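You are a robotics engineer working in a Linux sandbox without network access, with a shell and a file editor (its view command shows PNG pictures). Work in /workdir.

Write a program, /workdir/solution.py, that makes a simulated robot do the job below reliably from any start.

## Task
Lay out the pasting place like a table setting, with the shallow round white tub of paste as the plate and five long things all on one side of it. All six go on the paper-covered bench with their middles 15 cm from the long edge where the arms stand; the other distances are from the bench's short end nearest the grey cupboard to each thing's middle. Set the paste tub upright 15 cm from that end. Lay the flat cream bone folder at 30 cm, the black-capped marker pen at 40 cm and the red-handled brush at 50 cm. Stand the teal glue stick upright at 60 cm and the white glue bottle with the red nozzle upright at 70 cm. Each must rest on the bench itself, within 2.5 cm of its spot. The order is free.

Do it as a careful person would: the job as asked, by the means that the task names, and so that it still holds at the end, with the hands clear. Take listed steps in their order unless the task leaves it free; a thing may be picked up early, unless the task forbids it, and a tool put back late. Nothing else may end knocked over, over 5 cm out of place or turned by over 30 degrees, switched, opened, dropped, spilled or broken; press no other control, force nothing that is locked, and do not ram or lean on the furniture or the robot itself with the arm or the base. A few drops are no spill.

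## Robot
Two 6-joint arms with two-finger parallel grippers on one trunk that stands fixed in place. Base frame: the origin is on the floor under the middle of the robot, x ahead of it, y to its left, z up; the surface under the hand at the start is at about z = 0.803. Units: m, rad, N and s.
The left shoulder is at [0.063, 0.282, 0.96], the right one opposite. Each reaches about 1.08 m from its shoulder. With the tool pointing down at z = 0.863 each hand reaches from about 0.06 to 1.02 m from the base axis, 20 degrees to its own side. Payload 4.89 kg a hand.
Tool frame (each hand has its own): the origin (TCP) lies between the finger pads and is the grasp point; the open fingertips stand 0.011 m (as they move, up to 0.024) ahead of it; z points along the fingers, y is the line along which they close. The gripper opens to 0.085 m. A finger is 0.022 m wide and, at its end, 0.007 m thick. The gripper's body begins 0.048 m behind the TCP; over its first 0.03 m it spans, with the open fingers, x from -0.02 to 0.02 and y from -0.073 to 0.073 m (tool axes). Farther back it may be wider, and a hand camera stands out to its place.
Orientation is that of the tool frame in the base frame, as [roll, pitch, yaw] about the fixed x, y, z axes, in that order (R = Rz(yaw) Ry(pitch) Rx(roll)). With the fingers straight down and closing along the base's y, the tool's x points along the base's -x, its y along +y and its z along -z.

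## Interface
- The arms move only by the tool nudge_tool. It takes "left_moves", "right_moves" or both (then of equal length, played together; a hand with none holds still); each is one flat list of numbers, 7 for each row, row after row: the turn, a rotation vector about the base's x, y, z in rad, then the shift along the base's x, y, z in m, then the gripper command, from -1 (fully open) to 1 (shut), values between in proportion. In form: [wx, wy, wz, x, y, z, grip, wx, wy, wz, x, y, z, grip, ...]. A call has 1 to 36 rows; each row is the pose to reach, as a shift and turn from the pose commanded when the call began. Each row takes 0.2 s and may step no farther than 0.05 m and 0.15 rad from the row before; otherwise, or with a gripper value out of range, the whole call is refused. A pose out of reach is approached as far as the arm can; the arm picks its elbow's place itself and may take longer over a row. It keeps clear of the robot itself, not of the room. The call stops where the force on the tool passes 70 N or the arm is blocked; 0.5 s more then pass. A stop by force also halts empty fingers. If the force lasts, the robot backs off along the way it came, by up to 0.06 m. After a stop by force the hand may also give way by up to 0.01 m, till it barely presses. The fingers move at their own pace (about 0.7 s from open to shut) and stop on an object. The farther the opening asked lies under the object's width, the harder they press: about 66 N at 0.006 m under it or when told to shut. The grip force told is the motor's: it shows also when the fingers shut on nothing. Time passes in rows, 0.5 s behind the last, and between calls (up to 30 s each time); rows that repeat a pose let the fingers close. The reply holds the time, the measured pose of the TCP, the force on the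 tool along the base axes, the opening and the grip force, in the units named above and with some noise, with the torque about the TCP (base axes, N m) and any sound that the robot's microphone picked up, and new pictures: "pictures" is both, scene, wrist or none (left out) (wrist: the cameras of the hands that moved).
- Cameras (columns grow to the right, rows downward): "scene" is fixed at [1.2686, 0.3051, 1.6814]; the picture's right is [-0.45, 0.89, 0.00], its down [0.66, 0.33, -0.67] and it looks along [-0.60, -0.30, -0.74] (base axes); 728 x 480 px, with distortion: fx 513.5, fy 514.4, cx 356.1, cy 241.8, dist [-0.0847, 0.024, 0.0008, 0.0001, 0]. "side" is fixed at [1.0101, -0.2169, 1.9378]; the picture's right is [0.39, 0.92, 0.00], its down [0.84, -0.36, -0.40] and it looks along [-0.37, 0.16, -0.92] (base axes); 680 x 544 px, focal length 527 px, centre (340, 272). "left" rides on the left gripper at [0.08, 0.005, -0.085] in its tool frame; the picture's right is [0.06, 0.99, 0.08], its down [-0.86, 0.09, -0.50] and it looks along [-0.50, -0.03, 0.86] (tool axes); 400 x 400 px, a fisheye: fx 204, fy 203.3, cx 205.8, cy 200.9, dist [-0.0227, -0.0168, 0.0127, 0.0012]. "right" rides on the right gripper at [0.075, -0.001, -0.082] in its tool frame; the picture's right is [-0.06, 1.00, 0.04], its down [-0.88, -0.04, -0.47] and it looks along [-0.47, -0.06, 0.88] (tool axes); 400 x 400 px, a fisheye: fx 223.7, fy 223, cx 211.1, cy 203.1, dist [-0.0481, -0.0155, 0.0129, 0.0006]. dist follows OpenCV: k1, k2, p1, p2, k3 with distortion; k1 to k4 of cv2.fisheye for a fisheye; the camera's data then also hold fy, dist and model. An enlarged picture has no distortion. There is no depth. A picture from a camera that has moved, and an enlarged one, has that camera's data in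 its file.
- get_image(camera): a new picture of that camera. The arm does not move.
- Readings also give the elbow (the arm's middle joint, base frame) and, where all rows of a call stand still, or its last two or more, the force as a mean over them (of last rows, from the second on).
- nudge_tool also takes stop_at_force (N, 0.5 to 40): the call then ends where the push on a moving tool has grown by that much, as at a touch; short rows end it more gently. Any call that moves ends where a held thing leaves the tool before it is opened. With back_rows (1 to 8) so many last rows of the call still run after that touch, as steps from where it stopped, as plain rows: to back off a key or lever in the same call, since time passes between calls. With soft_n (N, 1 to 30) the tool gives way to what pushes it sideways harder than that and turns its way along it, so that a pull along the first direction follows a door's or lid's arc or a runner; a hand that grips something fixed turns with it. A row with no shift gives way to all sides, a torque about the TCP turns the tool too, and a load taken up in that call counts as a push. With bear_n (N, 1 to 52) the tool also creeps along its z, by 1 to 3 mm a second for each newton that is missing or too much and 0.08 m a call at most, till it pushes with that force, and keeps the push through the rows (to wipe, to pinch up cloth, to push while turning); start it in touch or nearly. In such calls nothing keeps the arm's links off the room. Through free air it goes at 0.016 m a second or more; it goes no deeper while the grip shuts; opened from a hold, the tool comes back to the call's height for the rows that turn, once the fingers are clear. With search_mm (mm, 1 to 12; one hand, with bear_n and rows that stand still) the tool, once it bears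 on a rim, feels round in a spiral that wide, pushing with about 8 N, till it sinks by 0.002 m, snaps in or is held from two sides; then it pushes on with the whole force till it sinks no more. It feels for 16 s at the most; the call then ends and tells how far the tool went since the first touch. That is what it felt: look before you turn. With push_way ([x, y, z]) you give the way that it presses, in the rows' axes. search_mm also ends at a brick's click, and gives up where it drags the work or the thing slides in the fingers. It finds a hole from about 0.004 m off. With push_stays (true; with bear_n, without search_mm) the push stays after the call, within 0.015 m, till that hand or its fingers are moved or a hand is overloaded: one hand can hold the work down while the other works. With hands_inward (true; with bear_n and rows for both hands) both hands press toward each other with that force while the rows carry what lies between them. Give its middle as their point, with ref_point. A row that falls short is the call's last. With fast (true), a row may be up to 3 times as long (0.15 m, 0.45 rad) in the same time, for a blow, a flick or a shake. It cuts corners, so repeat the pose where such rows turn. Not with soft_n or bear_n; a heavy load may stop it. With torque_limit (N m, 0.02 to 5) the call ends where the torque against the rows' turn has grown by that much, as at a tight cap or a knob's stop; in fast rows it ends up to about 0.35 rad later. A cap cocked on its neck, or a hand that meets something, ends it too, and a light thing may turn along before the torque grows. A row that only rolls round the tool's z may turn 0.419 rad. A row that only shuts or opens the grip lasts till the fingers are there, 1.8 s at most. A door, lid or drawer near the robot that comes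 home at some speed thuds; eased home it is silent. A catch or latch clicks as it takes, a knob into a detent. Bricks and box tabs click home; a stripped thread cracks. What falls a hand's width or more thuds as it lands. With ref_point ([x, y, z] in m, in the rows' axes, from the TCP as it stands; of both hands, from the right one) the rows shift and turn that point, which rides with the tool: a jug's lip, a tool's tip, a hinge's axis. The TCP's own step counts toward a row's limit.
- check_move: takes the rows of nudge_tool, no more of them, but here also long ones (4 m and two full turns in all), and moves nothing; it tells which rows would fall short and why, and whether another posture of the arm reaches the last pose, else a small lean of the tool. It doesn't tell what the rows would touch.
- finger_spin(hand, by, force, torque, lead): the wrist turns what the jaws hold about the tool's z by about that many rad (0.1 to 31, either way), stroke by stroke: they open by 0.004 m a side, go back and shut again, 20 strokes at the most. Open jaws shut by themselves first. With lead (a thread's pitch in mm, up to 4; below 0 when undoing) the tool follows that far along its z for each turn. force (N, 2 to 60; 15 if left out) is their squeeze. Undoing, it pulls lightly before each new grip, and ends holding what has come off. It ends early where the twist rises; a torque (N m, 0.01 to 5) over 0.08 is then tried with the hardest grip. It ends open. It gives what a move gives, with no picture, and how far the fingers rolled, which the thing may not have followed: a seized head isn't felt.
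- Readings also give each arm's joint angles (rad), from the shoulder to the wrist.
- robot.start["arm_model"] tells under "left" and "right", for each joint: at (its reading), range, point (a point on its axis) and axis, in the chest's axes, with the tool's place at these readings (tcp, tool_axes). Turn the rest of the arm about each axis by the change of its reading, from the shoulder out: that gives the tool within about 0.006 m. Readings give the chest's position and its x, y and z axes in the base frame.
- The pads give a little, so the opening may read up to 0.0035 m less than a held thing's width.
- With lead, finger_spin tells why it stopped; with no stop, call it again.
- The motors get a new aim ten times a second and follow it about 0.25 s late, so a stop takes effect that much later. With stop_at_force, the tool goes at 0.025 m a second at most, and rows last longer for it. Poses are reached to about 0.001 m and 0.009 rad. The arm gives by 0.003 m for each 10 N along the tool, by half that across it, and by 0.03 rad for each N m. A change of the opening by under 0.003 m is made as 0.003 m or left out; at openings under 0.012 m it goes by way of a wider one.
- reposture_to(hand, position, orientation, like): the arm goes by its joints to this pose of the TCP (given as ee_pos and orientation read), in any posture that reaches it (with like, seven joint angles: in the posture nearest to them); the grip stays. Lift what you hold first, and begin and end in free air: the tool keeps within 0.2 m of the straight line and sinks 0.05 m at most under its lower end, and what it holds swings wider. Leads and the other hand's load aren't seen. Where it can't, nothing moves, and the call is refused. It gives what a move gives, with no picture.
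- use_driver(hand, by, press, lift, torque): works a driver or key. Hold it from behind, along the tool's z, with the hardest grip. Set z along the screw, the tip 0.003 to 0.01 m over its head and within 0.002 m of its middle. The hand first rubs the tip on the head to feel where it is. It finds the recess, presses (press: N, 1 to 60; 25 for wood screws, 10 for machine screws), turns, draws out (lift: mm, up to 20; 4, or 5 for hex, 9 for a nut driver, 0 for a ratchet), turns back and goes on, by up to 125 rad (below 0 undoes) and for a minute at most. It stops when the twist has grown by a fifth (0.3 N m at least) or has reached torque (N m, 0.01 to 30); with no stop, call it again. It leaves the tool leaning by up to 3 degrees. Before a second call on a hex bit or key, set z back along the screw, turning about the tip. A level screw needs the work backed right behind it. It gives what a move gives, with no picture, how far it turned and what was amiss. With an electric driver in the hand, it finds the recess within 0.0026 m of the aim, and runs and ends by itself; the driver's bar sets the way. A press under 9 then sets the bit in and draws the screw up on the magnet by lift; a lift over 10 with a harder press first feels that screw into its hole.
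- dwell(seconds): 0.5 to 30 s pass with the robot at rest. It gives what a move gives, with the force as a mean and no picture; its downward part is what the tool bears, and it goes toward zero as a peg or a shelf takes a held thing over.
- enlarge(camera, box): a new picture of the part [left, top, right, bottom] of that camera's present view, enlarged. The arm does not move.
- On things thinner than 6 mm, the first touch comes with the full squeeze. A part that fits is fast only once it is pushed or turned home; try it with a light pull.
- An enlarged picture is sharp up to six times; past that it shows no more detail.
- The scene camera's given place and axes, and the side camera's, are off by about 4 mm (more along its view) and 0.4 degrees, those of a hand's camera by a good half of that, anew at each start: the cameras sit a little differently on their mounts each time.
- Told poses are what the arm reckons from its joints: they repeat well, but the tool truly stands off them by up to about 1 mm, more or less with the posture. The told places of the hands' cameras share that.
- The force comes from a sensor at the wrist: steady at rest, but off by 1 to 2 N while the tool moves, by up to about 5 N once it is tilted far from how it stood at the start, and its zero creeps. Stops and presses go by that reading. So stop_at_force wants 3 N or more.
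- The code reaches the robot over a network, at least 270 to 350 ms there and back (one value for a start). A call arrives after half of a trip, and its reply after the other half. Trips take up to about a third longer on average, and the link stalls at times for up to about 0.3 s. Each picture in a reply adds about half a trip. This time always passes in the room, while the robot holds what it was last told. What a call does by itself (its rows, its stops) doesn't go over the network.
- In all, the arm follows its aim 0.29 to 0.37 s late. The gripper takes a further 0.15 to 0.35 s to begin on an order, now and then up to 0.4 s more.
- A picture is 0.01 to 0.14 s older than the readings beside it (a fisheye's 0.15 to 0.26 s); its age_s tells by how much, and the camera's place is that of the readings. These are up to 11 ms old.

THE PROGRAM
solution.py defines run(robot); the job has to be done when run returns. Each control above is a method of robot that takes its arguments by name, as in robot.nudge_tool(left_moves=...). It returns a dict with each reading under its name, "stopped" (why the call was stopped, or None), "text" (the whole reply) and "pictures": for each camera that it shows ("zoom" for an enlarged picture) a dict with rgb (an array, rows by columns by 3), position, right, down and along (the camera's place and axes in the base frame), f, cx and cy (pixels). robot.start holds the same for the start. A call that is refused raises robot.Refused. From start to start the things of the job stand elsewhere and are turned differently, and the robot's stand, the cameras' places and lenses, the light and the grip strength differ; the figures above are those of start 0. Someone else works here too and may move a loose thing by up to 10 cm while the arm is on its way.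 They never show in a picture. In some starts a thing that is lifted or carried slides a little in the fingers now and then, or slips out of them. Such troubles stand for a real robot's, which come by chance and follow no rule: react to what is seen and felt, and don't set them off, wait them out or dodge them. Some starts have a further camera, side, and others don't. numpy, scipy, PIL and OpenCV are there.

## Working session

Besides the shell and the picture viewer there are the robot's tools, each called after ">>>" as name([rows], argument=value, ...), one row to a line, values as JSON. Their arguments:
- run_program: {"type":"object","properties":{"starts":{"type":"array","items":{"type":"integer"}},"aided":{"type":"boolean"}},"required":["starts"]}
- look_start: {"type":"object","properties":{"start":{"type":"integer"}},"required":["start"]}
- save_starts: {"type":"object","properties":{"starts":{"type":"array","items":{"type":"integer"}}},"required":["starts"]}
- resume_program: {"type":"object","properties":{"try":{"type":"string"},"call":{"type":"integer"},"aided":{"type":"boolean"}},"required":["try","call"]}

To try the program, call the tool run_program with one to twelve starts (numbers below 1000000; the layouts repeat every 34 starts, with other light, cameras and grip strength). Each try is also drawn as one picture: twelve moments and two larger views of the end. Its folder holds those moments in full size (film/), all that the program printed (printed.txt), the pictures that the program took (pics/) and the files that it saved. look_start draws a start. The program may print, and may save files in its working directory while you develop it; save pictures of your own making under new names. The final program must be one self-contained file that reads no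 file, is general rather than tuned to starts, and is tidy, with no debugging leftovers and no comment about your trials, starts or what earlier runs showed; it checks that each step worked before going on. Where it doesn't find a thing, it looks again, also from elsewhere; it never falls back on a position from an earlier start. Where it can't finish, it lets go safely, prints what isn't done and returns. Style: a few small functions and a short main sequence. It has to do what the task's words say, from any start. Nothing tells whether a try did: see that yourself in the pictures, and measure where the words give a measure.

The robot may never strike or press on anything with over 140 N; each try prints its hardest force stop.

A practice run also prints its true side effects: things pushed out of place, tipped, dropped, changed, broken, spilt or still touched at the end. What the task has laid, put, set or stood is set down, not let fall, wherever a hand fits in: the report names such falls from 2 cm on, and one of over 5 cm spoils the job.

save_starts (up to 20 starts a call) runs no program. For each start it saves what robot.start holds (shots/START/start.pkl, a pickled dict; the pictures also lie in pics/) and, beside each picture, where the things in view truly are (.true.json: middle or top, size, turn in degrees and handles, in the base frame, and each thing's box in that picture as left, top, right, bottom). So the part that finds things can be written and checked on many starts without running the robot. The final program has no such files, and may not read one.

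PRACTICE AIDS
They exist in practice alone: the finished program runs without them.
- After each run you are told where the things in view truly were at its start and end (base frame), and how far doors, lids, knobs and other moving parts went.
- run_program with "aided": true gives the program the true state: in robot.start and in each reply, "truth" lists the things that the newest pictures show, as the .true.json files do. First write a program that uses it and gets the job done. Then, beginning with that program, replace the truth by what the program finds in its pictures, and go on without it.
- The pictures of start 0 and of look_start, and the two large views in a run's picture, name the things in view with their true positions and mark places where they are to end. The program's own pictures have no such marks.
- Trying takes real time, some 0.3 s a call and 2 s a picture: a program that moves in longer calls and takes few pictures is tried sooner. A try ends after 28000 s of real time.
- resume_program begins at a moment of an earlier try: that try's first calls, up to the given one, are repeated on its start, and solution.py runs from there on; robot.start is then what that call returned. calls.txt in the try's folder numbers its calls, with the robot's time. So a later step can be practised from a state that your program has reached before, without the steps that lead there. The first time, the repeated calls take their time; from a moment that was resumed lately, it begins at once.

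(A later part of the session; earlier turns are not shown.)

```bash
cd /workdir/src; sed -n 330,620p ../solution.py
```

```text
def work_area(cell):
    """A grid over all that the hands can reach in front of the robot."""
    return grid_round(np.array([0.7, 0.0]), (0.5, 0.8), cell)


def fused(views, layer, grid, *heights):
    """The layer from above, averaged over the views, and where it is seen at all.

    With two heights only what shows at both is kept: the cross-section of an upright body."""
    total, weights = 0, 0
    for view in views:
        weight = np.min([view.from_above(view.weight, grid, z) for z in heights], axis=0)
        total += weight * np.min([view.from_above(view.layers[layer], grid, z) for z in heights], axis=0)
        weights += weight
    return total / (weights + 1e-6), weights > 0.005


def paper_matches(a, b, z):
    """Pixels of the same stains of the paper in two views."""
    grid, half, search = work_area(0.002), 14, 12
    textures, usable = [], True
    for view in (a, b):
        light = view.from_above(view.layers["light"], grid, z)
        textures.append(cv2.GaussianBlur(light, (0, 0), 1) - cv2.GaussianBlur(light, (0, 0), 4))
        usable &= view.from_above(view.weight * (view.layers["foreign"] < 0.9), grid, z) > 0.01
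    usable = cv2.erode(usable.astype(np.uint8), np.ones((2 * half + 7,) * 2), borderValue=0)
    cells, reach = [], half + search
    for i, j in lattice(*[range(reach, size - reach, half) for size in grid.shape]):
        if usable[i, j]:
            fit = cv2.matchTemplate(textures[1][i - reach:i + reach, j - reach:j + reach],
                                    textures[0][i - half:i + half, j - half:j + half], cv2.TM_CCOEFF_NORMED)
            if fit.max() > 0.7:
                peak = cv2.moments(np.maximum(fit - fit.max() + 0.15, 0))
                cells.append([i, j, i - search + peak["m01"] / peak["m00"], j - search + peak["m10"] / peak["m00"]])
    places = grid.origin + grid.cell * np.reshape(cells, (-1, 2, 2))
    return a.pixels(places[:, 0], z), b.pixels(places[:, 1], z)


def calibrate(views, z):
    """The bench's height and the cameras' corrections that make the views agree on the paper."""
    cameras = sorted({view.camera for view in views})
    matches = [(a, b, *paper_matches(a, b, z)) for a, b in itertools.combinations(views, 2)]
    spread = np.array([0.005] * 3 + [0.003] * 3)

    def adopt(values):
        corrections = dict(zip(cameras, values[1:].reshape(-1, 6) * spread))
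        for view in views:
            view.correct(corrections[view.camera])
        return z + 0.01 * values[0], corrections

    def misfit(values):
        height, _ = adopt(values)
        gaps = [a.on_plane(in_a, height) - b.on_plane(in_b, height) for a, b, in_a, in_b in matches]
        return np.r_[np.vstack(gaps).ravel() / 0.001, 0.5 * values]

    return adopt(least_squares(misfit, np.zeros(1 + 6 * len(cameras)), loss="soft_l1", max_nfev=40).x)


def find_bench(views, z):
    """The long edge in front of the robot and the short end within its reach, the cupboard's."""
    grid = work_area(0.002)
    light, seen = fused(views, "light", grid, z)
    slope = np.stack(np.gradient(np.clip(light, -1.2, -0.35)), -1)
    edge = (np.linalg.norm(slope, axis=2) > 0.03) & (cv2.erode(seen.astype(np.uint8), np.ones((5, 5))) > 0)
    places, slope = grid.origin + grid.cell * np.argwhere(edge), slope[edge]

    def strongest_step(normal):
        votes, limits = np.histogram(places @ normal, np.arange(-1, 1, 0.001), weights=slope @ normal)
        votes = np.convolve(votes, np.hanning(9), "same")
        return votes.max(), normal, limits[votes.argmax()] + 0.0005

    steps_found = [strongest_step(turned([1, 0], yaw)) for yaw in np.arange(-0.35, 0.35, 0.002)]
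    _, inward, to_edge = max(steps_found, key=lambda step: step[0])
    _, along, to_end = strongest_step(turned(inward, -np.pi / 2))
    return Bench(to_edge * inward + to_end * along, inward, along, z)


# ---------------------------------------------------------------- finding things

# A cue is a set of point pairs round a thing's middle: the layer, taken at these heights
# over the bench and cut off at `floor`, is higher at `high` than at `low` (or differs
# `either_way`) by `contrast` or more.
Cue = namedtuple("Cue", "layer heights high low contrast either_way floor", defaults=[False, -np.inf])
FOUND = 0.55                 # the least score of a true fit
FOUND_ELSEWHERE = 0.7        # the same, away from where the thing is known to be


def ring_cue(layer, heights, high_radius, low_radius, contrast=0.15, **options):
    circle = np.array([turned([1, 0], angle) for angle in np.arange(36) * np.pi / 18])
    return Cue(layer, heights, high_radius * circle, low_radius * circle, contrast, **options)


def part_cue(name, start, end, layer, heights, contrast=0.15, high=-0.003, low=0.002, **options):
    """Pairs at two distances from the outline of a lying thing, between two places on its axis."""
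    places = np.linspace(start, end, min(15, int((end - start) / 0.006) + 2))
    halves = np.interp(places, *np.transpose(SHAPES[name].outline))
    points = [(s, side * half, 0, side) for s, half in zip(places[1:-1], halves[1:-1]) for side in (1, -1)]
    points += [(places[i], across * halves[i], way, 0) for i, way in ((0, -1), (-1, 1)) for across in (-0.5, 0, 0.5)]
    edge, normal = np.hsplit(np.array(points), 2)
    return Cue(layer, heights, edge + high * normal, edge + low * normal, contrast, **options)


# The things are sought in this order, the least distinct ones last.
LYING_CUES = {
    "paste tub": [ring_cue("light", [0.026], 0.034, 0.05, 0.06), ring_cue("light", [0.04], 0.054, 0.05, 0.02),
                  ring_cue("light", [0.04], 0.053, 0.0565, 0.04, either_way=True)],
    "marker pen": [part_cue("marker pen", 0.018, 0.0675, "dark", [0.009]),
                   part_cue("marker pen", -0.0675, -0.059, "dark", [0.009]),
                   part_cue("marker pen", -0.059, 0.018, "pale", [0.012], 0.06)],
    "paste brush": [part_cue("paste brush", -0.11, 0.017, "red", [0.005, 0.012]),
                    part_cue("paste brush", 0.054, 0.11, "dark", [0.004, 0.013])],
    "glue stick": [part_cue("glue stick", 0.012, 0.0485, "teal", [0.009, 0.016]),
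                   part_cue("glue stick", -0.0485, 0.012, "pale", [0.015], 0.06)],
    "glue bottle": [part_cue("glue bottle", 0.045, 0.0875, "red", [0.025]),
                    part_cue("glue bottle", -0.0875, 0.03, "pale", [0.025], 0.08,
                             high=-0.017, low=0.004, either_way=True)],
    "bone folder": [part_cue("bone folder", -0.07, 0.07, "pale", [0.003], 0.055, high=-0.004, low=0.0015, floor=-0.35),
                    part_cue("bone folder", -0.07, 0.07, "light", [0.003], 0.025, high=0.009, low=0.0015)],
}
STANDING_CUES = {
    "glue stick": [ring_cue("teal", [0.062, 0.094], 0.009, 0.015)],
    "glue bottle": [ring_cue("red", [0.134, 0.148], 0.011, 0.017)],
}


def cue_scores(cues, layers, cell, yaw, border):
    """How well the cues fit (up to 1) with the thing's middle at each cell inside the border."""
    rows, columns = np.subtract(layers[0].shape, 2 * border)
    product = 1
    for cue, layer in zip(cues, layers):
        total = 0
        for i, j, k, m in np.rint(np.c_[turned(cue.high, yaw), turned(cue.low, yaw)] / cell).astype(int) + border:
            step = layer[i:i + rows, j:j + columns] - layer[k:k + rows, m:m + columns]
            total += cv2.patchNaNs((np.abs(step) if cue.either_way else step) / (np.abs(step) + cue.contrast))
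        product *= np.maximum(total / len(cue.high), 0.05)
    return cv2.GaussianBlur(product ** (1 / len(cues)), (0, 0), 0.0008 / cell)


def sweep(cues, views, bench_z, grid, yaws):
    """The best few separate fits over the grid's places and the yaws, as (score, xy, yaw)."""
    border = int(max(np.linalg.norm([cue.high, cue.low], axis=2).max() for cue in cues) / grid.cell) + 2
    wide = Grid(grid.origin - border * grid.cell, grid.cell, tuple(size + 2 * border for size in grid.shape))
    layers = []
    for cue in cues:
        layer, seen = fused(views, cue.layer, wide, *np.add(cue.heights, bench_z))
        layers.append(np.where(seen, np.maximum(cv2.GaussianBlur(layer, (0, 0), 0.7), cue.floor), np.nan))
    scores = np.array([cue_scores(cues, layers, grid.cell, yaw, border) for yaw in yaws])
    best = scores.max(0)
    peaks = np.argwhere(best == cv2.dilate(best, np.ones((15, 15))))
    peaks = peaks[np.argsort(-best[tuple(peaks.T)])[:3]]
    return [(best[i, j], grid.origin + grid.cell * np.array([i, j]), yaws[scores[:, i, j].argmax()]) for i, j in peaks]


def candidates(name, views, bench_z, grid):
    """The best fits of the thing on the grid, lying and standing, as (score, thing)."""
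    for standing, cues in ((False, LYING_CUES[name]), (True, STANDING_CUES.get(name))):
        coarse, fine = np.radians(range(0, 360, 4)), np.radians(np.r_[-4:5, 176:185])
        if is_round(Thing(name, None, 0, standing)):
            coarse = fine = np.zeros(1)
        for _, xy, yaw in sweep(cues, views, bench_z, grid, coarse) if cues else []:
            score, xy, yaw = sweep(cues, views, bench_z, grid_round(xy, 0.025, 0.0008), yaw + fine)[0]
            yield score, Thing(name, xy, yaw, standing)


def covers(thing, places, margin):
    return np.isfinite(cKDTree(body(thing, 0)[:, :2]).query(places, distance_upper_bound=margin)[0])


def find_thing(name, views, bench_z, grid, known):
    """The thing's best fit on the grid that is not one of the other known things, or None.

    From one side a lying thing can pass for a standing one, so standing has to win by a margin."""
    old, others = known.get(name), [other for other in known.values() if other.name != name]
    margin = 0.15 if old and not old.standing else 0.04
    fits = sorted(candidates(name, views, bench_z, grid), key=lambda fit: margin * fit[1].standing - fit[0])
    for score, thing in fits:
        least = FOUND_ELSEWHERE if old and np.linalg.norm(thing.xy - old.xy) > 0.04 else FOUND
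        if score > least and all(covers(other, body(thing, 0)[:, :2], 0.005).mean() < 0.5 for other in others):
            return thing
    return None


def background(view, bench):
    """The pixels that show the bare bench or the dark floor beside it."""
    height, width = view.weight.shape
    places = view.on_plane(lattice(range(height), range(width))[:, ::-1], bench.z)
    floor = view.layers["dark"] * (edge_distance(bench, places).reshape(height, width) < 0.005)
    return np.maximum(1 - view.layers["foreign"], floor) * (view.weight > 0)


def find_clutter(views, bench, things):
    """Points round all else on the bench: over what looks foreign, up to where a view sees past it."""
    grid, disc = work_area(0.004), cv2.getStructuringElement(cv2.MORPH_ELLIPSE, (11, 11))
    places = grid.origin + grid.cell * np.stack(np.indices(grid.shape), -1)
    solid = (fused(views, "foreign", grid, bench.z + 0.01)[0] > 0.6) & (edge_distance(bench, places) > 0.015)
    for thing in things:
        solid &= ~covers(thing, places, 0.01)
    solid = cv2.morphologyEx(cv2.medianBlur(solid.astype(np.uint8), 3), cv2.MORPH_CLOSE, disc)
    backgrounds = [background(view, bench) for view in views]
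    points = []
    for z in bench.z + np.arange(0.01, 0.2, 0.006):
        below = solid.copy()
        for view, free in zip(views, backgrounds):
            solid &= cv2.morphologyEx(cv2.erode(view.from_above(free, grid, z), None), cv2.MORPH_OPEN, disc) < 0.7
        skin = below > cv2.erode(solid, None)
        points.append(np.c_[places[skin], np.full(skin.sum(), z)])
    return np.vstack(points)


# ---------------------------------------------------------------- what is where

WRIST_BOX = [70, 45, 330, 305]
# Poses of the left hand, mirrored for the right. The second tour is made if a thing is missing or has toppled.
TOURS = [[(0.55, 0.45, 1.12, 0.6, 0.1, 0), (0.78, 0.42, 1.1, 0, -0.3, 0), (0.76, 0.13, 1.08, -0.3, -0.35, 0),
          (0.52, 0.12, 1.1, -1.2, 0.15, 0), (0.44, 0.3, 1.16, 0, 0.15, 0)],
         [(0.66, 0.62, 1.1, 0.5, -0.4, 0), (0.86, 0.28, 1.07, 0, -0.55, 0),
          (0.8, 0.0, 1.07, -0.3, -0.5, 0), (0.44, 0.28, 1.1, -0.6, -0.1, 0)]]


class Site:
    """The arms, and what is known of the bench and the things on it."""

    def __init__(self, robot):
        self.robot = robot
        self.arms = [Arm(robot, name) for name in ("left", "right")]
        self.fixed_cameras = [camera for camera in ("scene", "side") if camera in robot.start["pictures"]]
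        self.corrections, self.bench, self.things, self.clutter = {}, None, {}, None
        self.moved = []

    def view(self, camera):
        box = WRIST_BOX
        if camera in self.fixed_cameras:
            height, width = self.robot.start["pictures"][camera]["rgb"].shape[:2]
            box = [0, 0, width, height]
        picture = self.robot.enlarge(camera=camera, box=box)["pictures"]["zoom"]
        return View(camera, picture, self.arms, self.corrections.get(camera, np.zeros(6)))

    def park(self, but=None):
        for arm in self.arms:
            if arm is not but:
                arm.park()

    def tour(self, poses):
        """Views from both hands at these poses, then from the fixed cameras with the arms aside."""
        views = []
        for arm, pose in itertools.product(self.arms, poses):
            self.park(but=arm)
            arm.travel(arm.mirrored(pose))
            views.append(self.view(arm.name))
        self.park()
        return views + [self.view(camera) for camera in self.fixed_cameras]

    def survey(self):
        """Finds everything afresh."""
        views = []
        for poses in TOURS:
            views += self.tour(poses)
            if self.bench is None:
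                z, self.corrections = calibrate(views, ROUGH_BENCH_Z)
                self.bench = find_bench(views, z)
            self.things = {}
            for name in LYING_CUES:
                if thing := find_thing(name, views, self.bench.z, work_area(0.0025), self.things):
                    self.things[name] = thing
            if len(self.things) == len(FROM_END) and all(self.things[name].standing for name in STANDING_CUES):
                break
        self.clutter = find_clutter(views, self.bench, self.things.values())

    def look(self, arm):
        """Looks for each thing round its last place, with the hand as it stands; tells which were seen."""
        views = [self.view(camera) for camera in [*self.fixed_cameras, arm.name]]
        seen = {}
        for name, old in self.things.items():
            new = find_thing(name, views, self.bench.z, grid_round(old.xy, 0.12, 0.0025), self.things)
            if new and new.standing == old.standing:
                seen[name] = new
        self.things.update(seen)
        return seen

    def misplaced(self):
        return [thing for thing in self.things.values() if not is_at(thing, goal_of(thing.name, self.bench))]

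    def obstacles(self, but=None):
        bodies = [body(thing, self.bench.z) for name, thing in self.things.items() if name != but]
        return cKDTree(np.vstack([self.clutter, *bodies]), balanced_tree=False)


# ---------------------------------------------------------------- planning

HOVER = 0.1                  # the hand looks at a thing from this far back
```

```bash
cd /workdir/src; sed -n 620,900p ../solution.py
```

```text
HOVER = 0.1                  # the hand looks at a thing from this far back
ROOMY = 0.012                # more clearance than this is no better
PITCHES = [0, 0.2, -0.2, 0.35, -0.35, 0.5, -0.5, 0.7, -0.7]
RAISING_PITCHES = [0.6, 0.8, 0.95]     # for standing a toppled thing up again
# How high a thing is carried and how far it keeps from others, in order of preference.
CARRYING = [(0.015, 0.02), (0.035, 0.015), (0.04, 0.01), (0.07, 0.015), (0.12, 0.015), (0.2, 0.01)]


def spot(bench, from_edge, from_end):
    return bench.corner + from_edge * bench.inward + from_end * bench.along


def goal_of(name, bench):
    """The thing as it is to rest: on its spot, square to the edge."""
    return Thing(name, spot(bench, FROM_EDGE, FROM_END[name]), np.arctan2(*bench.inward[::-1]), name in STANDING_GRIPS)


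def is_at(thing, goal):
    square = is_round(goal) or abs(np.sin(thing.yaw - goal.yaw)) < 0.25
    return np.linalg.norm(thing.xy - goal.xy) < TOLERANCE and thing.standing == goal.standing and square


def clearances(arm, poses, opening, obstacles, bench_z):
    """For each pose, the gap between the arm and the obstacles or the bench; -1 if it is out of reach."""
    centres, radii = arm.balls(poses, opening)
    over_bench = np.where(radii > 0.01, centres[..., 2] - bench_z, np.inf)
    gaps = np.minimum(obstacles.query(centres, distance_upper_bound=0.09)[0], over_bench) - radii
    return np.where(arm.joints(poses)[1], gaps.min(1), -1)


def fingertip_height(pose, opening):
    """The height of the fingertips' lowest corner."""
    x, y, z = tool_axes(pose).as_matrix()[2]
    return pose[2] + z * tip_reach(opening) - 0.011 * abs(x) - (opening / 2 + 0.007) * abs(y)


def holds(thing, goal):
    """Ways to hold the thing, as (cost, grip, yaws at the pick, pose at the pick, pose at the goal).

    The poses have no yaw and count from the bench under the thing's middle."""
    grips = (STANDING_GRIPS if thing.standing else LYING_GRIPS)[thing.name]
    toppled = goal.standing and not thing.standing
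    pitches = [0] if thing.name == "paste tub" else RAISING_PITCHES if toppled else PITCHES
    rolls = [0, 0.17, -0.17, 0.33, -0.33] if thing.name == "marker pen" else [0]
    ways = [1] if is_round(thing) else [1, -1]
    for (rank, grip), way, pitch, roll in itertools.product(enumerate(grips), ways, pitches, rolls):
        pick = np.r_[np.multiply(grip.point, [way, 1, 1]), 0, way * pitch, grip.roll + roll]
        pick = backed_off(pick, tip_reach(grip.width) - grip.bite)
        pick = backed_off(pick, max(0, 0.001 - fingertip_height(pick, grip.width)) / np.cos(pitch))
        place = pick
        if toppled:
            outline, height = SHAPES[thing.name]
            place = np.r_[way * (height / 2 - pick[2]), 0, way * pick[0] - outline[0][0], 0, way * (pitch - np.pi / 2), 0]
        yaws = np.arange(24) * np.pi / 12 if is_round(thing) else [thing.yaw + (way < 0) * np.pi]
        yield 0.15 * rank + 1.5 * abs(pitch) + 4 * abs(roll), grip, yaws, pick, place


def best_yaw(arm, local, xy, yaws, like, opening, obstacles, bench_z):
    """The roomiest way down to a hold at xy, with little turning from the yaw `like`: (cost, pose)."""
    best = np.inf, None
    poses = [arm.unwound(turned(local, yaw) + [*xy, bench_z, yaw, 0, 0]) for yaw in yaws]
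    efforts = [0.1 * abs(pose[3] - like) + 0.1 * abs(pose[3] - arm.heading(pose))
               + sum(is_near(pose, miss) for miss in arm.misses) for pose in poses]
    for effort, pose in sorted(zip(efforts, poses), key=lambda pair: pair[0]):
        if effort >= best[0]:
            break
        gap = clearances(arm, np.linspace(pose, backed_off(pose, HOVER), 7), opening, obstacles, bench_z).min()
        cost = effort + 6 * max(0, 1 - gap / ROOMY) ** 2
        if gap > 0 and cost < best[0]:
            best = cost, pose
    return best


def plan_move(site, thing, goal):
    """The best plan that takes the thing to the goal, or None."""
    obstacles, z = site.obstacles(thing.name), site.bench.z
    gap = obstacles.query(body(goal, z))[0].min()
    if gap < 0.008:
        return None
    best = None
    for cost, grip, yaws, at_pick, at_goal in sorted(holds(thing, goal), key=lambda hold: hold[0]):
        for arm, (extra, play) in itertools.product(site.arms, [(0, 0.03), (0.3, 0.016)]):
            total = cost + extra + 60 * max(0, 0.045 - gap) + np.linalg.norm(thing.xy - arm.base[:2])
            if best and total >= best.cost:
                continue
            opening = min(OPEN, grip.width + play * (0.6 if at_pick[5] else 1))
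            pick_cost, pick = best_yaw(arm, at_pick, thing.xy, yaws, arm.pose[3], opening, obstacles, z)
            if pick is None:
                continue
            ends = goal.yaw + np.arange(0, 2 * np.pi, np.pi / 12 if is_round(goal) else np.pi)
            place_cost, place = best_yaw(arm, at_goal, goal.xy, ends, pick[3], opening, obstacles, z)
            total += pick_cost + place_cost + 0.8 * (not is_near(arm.pose, backed_off(pick, HOVER)))
            if place is not None and (not best or total < best.cost):
                best = Plan(total, arm, thing, goal, grip, opening, pick, place)
    return best


def shortest_way(stops, is_free):
    """The shortest chain of free straight moves from the first stop to the last, or None."""
    distances = cdist(*[stops * [1, 1, 1, 0.04, 0.04, 0.04]] * 2)
    last, reached, queue = len(stops) - 1, set(), [(0, 0, [0, 0])]
    while queue:
        _, length, way = heapq.heappop(queue)
        here = way[-1]
        if here in reached or not is_free(steps(stops[way[-2:]], 0.012)).all():
            continue
        if here == last:
            return stops[way[1:]]
        reached.add(here)
        for there, distance in enumerate(distances[here]):
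            if distance < 0.14 or here == 0 or there == last:
                gone = length + distance + 0.01
                heapq.heappush(queue, (gone + distances[there, last], gone, way + [there]))
    return None


def plan_route(site, plan):
    """The lowest way from pick to place that keeps thing and arm off everything else."""
    arm, obstacles, z = plan.arm, site.obstacles(plan.thing.name), site.bench.z
    load = tool_axes(plan.pick).inv().apply(body(plan.thing, z)[::5] - plan.pick[:3])

    def gaps(poses):
        carried = poses[:, None, :3] + np.einsum("nij,kj->nki", tool_axes(poses).as_matrix(), load)
        return np.minimum(clearances(arm, poses, plan.grip.width, obstacles, z),
                          obstacles.query(carried, distance_upper_bound=0.03)[0].min(1))

    for lift, margin in CARRYING:
        ends = np.array([arm.raised(end, max(plan.pick[2], plan.place[2]) + lift) for end in (plan.pick, plan.place)])
        end_gaps = np.maximum(0.8 * gaps(ends), 0)

        def is_free(poses):
            return gaps(poses) > np.minimum(margin, (end_gaps + 0.1 * cdist(poses[:, :2], ends[:, :2])).min(1))

        places = lattice(*[np.arange(min(pair) - 0.21, max(pair) + 0.22, 0.06) for pair in ends[:, :2].T])
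        places = places[edge_distance(site.bench, places) > 0.06]
        vias = np.array([[*xy, *turn[2:]] for xy in places for turn in np.linspace(*ends, 3)])
        route = shortest_way(np.vstack([ends[0], vias[is_free(vias)], ends[1]]), is_free)
        if route is not None:
            return route
    raise Trouble(f"there is no free way for the {plan.thing.name}")


def plans_making_room(site, stuck):
    """Tries at putting aside what is nearest to a stuck thing or its spot, or that thing itself."""
    bench, obstacles = site.bench, site.obstacles()
    ends = cKDTree(np.vstack([body(stuck, bench.z), body(goal_of(stuck.name, bench), bench.z)]))
    gaps = {name: ends.query(body(thing, bench.z))[0].min() for name, thing in site.things.items()}
    gaps[stuck.name] = 0.02
    near = [name for name in gaps if gaps[name] < 0.07]
    for name in sorted(near, key=lambda name: gaps[name] + 0.03 * site.moved.count(name)):
        thing, goal = site.things[name], goal_of(name, bench)
        for standing in (goal.standing, thing.standing):
            asides = [Thing(name, spot(bench, *at), goal.yaw + np.pi / 2, standing)
                      for at in lattice([0.28, 0.34, 0.4], np.arange(0.15, 0.7, 0.05))]
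            for aside in sorted(asides, key=lambda aside: -obstacles.query(body(aside, bench.z))[0].min())[:3]:
                yield plan_move(site, thing, aside)


def next_plan(site):
    """The easiest of the moves still to be made. Low things go before tall ones, and those put aside go last."""
    plans = [plan_move(site, thing, goal_of(thing.name, site.bench)) for thing in site.misplaced()]
    plans = sorted(filter(None, plans),
                   key=lambda plan: plan.cost + 3 * FROM_END[plan.thing.name] + 5 * site.moved.count(plan.thing.name))
    for plan in itertools.chain(plans, *(plans_making_room(site, thing) for thing in site.misplaced())):
        if plan:
            return plan
    raise Trouble("the hands cannot get at what is left")


# ---------------------------------------------------------------- handling

def is_held(plan):
    return 0.3 * plan.grip.width < plan.arm.width < plan.grip.width + 0.008


def reach_round(site, plan):
    """Brings the open fingers down round the thing and makes sure that it is still there."""
    arm, name = plan.arm, plan.thing.name
    spare = fingertip_height(plan.pick, plan.opening) - site.bench.z
    arm.move([backed_off(plan.pick, HOVER)] * 3, plan.opening)
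    if arm.move([backed_off(plan.pick, max(0, 0.006 - spare))], plan.opening, feel=True):
        raise Trouble(f"something is in the way of the {name}")
    site.look(arm)
    if not is_at(site.things[name], plan.thing):
        raise Trouble(f"the {name} has moved")


def pinch(plan, bench_z):
    """Shuts the fingers on the thing. Next to the bench the fingertips feel for the bench first."""
    arm, opening = plan.arm, plan.opening
    if fingertip_height(plan.pick, plan.grip.width) - bench_z < 0.002:
        spare = fingertip_height(plan.pick, opening) - bench_z
        arm.move([backed_off(plan.pick, -spare - 0.008)], opening, step=0.001, feel=True)
        growth = fingertip_height(arm.pose, opening) - fingertip_height(arm.pose, plan.grip.width)
        arm.move([at_height(arm.pose, arm.pose[2] + max(0, growth) + 0.0007)], opening)
    arm.set_fingers(0)
    if not is_held(plan):
        raise Trouble(f"the fingers did not take the {plan.thing.name}")


def set_down(plan, place):
    """Lowers the thing till it is borne."""
    arm, z = plan.arm, place[2]
    if not is_held(plan):
        raise Trouble(f"the {plan.thing.name} slipped out of the fingers")
    borne = arm.pose[2] > z + 0.02 and arm.move([at_height(place, z + 0.02)], 0, step=0.004, feel=True)
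    if not (borne or arm.move([at_height(place, z - 0.01)], 0, step=0.0015, feel=True)):
        raise Trouble(f"the {plan.thing.name} did not meet the bench")


def carry(plan, route):
    """Takes the held thing to its place; if the hand is stopped on the way, it is set down there."""
    try:
        plan.arm.move(route, 0, step=0.02)
    except Trouble:
        set_down(plan, at_height(plan.arm.pose, min(plan.pick[2], plan.place[2])))
        raise
    set_down(plan, plan.place)


def let_go(arm, opening):
    arm.set_fingers(opening)
    clear = backed_off(arm.pose, HOVER)
    arm.move([arm.raised(clear, clear[2])], opening, step=0.02)
    arm.set_fingers(OPEN)


def move_thing(site, plan):
    try:
        reach_round(site, plan)
        route = plan_route(site, plan)
        pinch(plan, site.bench.z)
        carry(plan, route)
        site.things[plan.thing.name] = plan.goal
        site.moved.append(plan.thing.name)
    finally:
        let_go(plan.arm, plan.opening)


def take_step(site, plan):
    """Brings the hand over the thing or, once it is there, moves the thing; then measures it again."""
    hover = backed_off(plan.pick, HOVER)
    if is_near(plan.arm.pose, hover):
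        move_thing(site, plan)
    else:
        site.park(but=plan.arm)
        plan.arm.travel(hover)
    if plan.thing.name not in site.look(plan.arm):
        raise Trouble(f"the {plan.thing.name} is not seen where it should be")


def lay_out(site):
    for _ in range(MOST_STEPS):
        if not site.misplaced():
            return
        plan = next_plan(site)
        try:
            take_step(site, plan)
        except Trouble:
            plan.arm.misses.append(plan.pick)
            raise


def run(robot):
    site = Site(robot)
    for rounds_left in reversed(range(MOST_ROUNDS)):
        try:
            site.survey()
            if not (site.misplaced() and rounds_left):
                break
            lay_out(site)
        except Trouble as trouble:
            print(f"Looking again: {trouble}.")
    undone = [f"{thing.name} (not in its place)" for thing in site.misplaced()]
    undone += [f"{name} (not found)" for name in FROM_END if name not in site.things]
    print("Not done: " + ", ".join(undone) if undone else "All six things are in place.")
```

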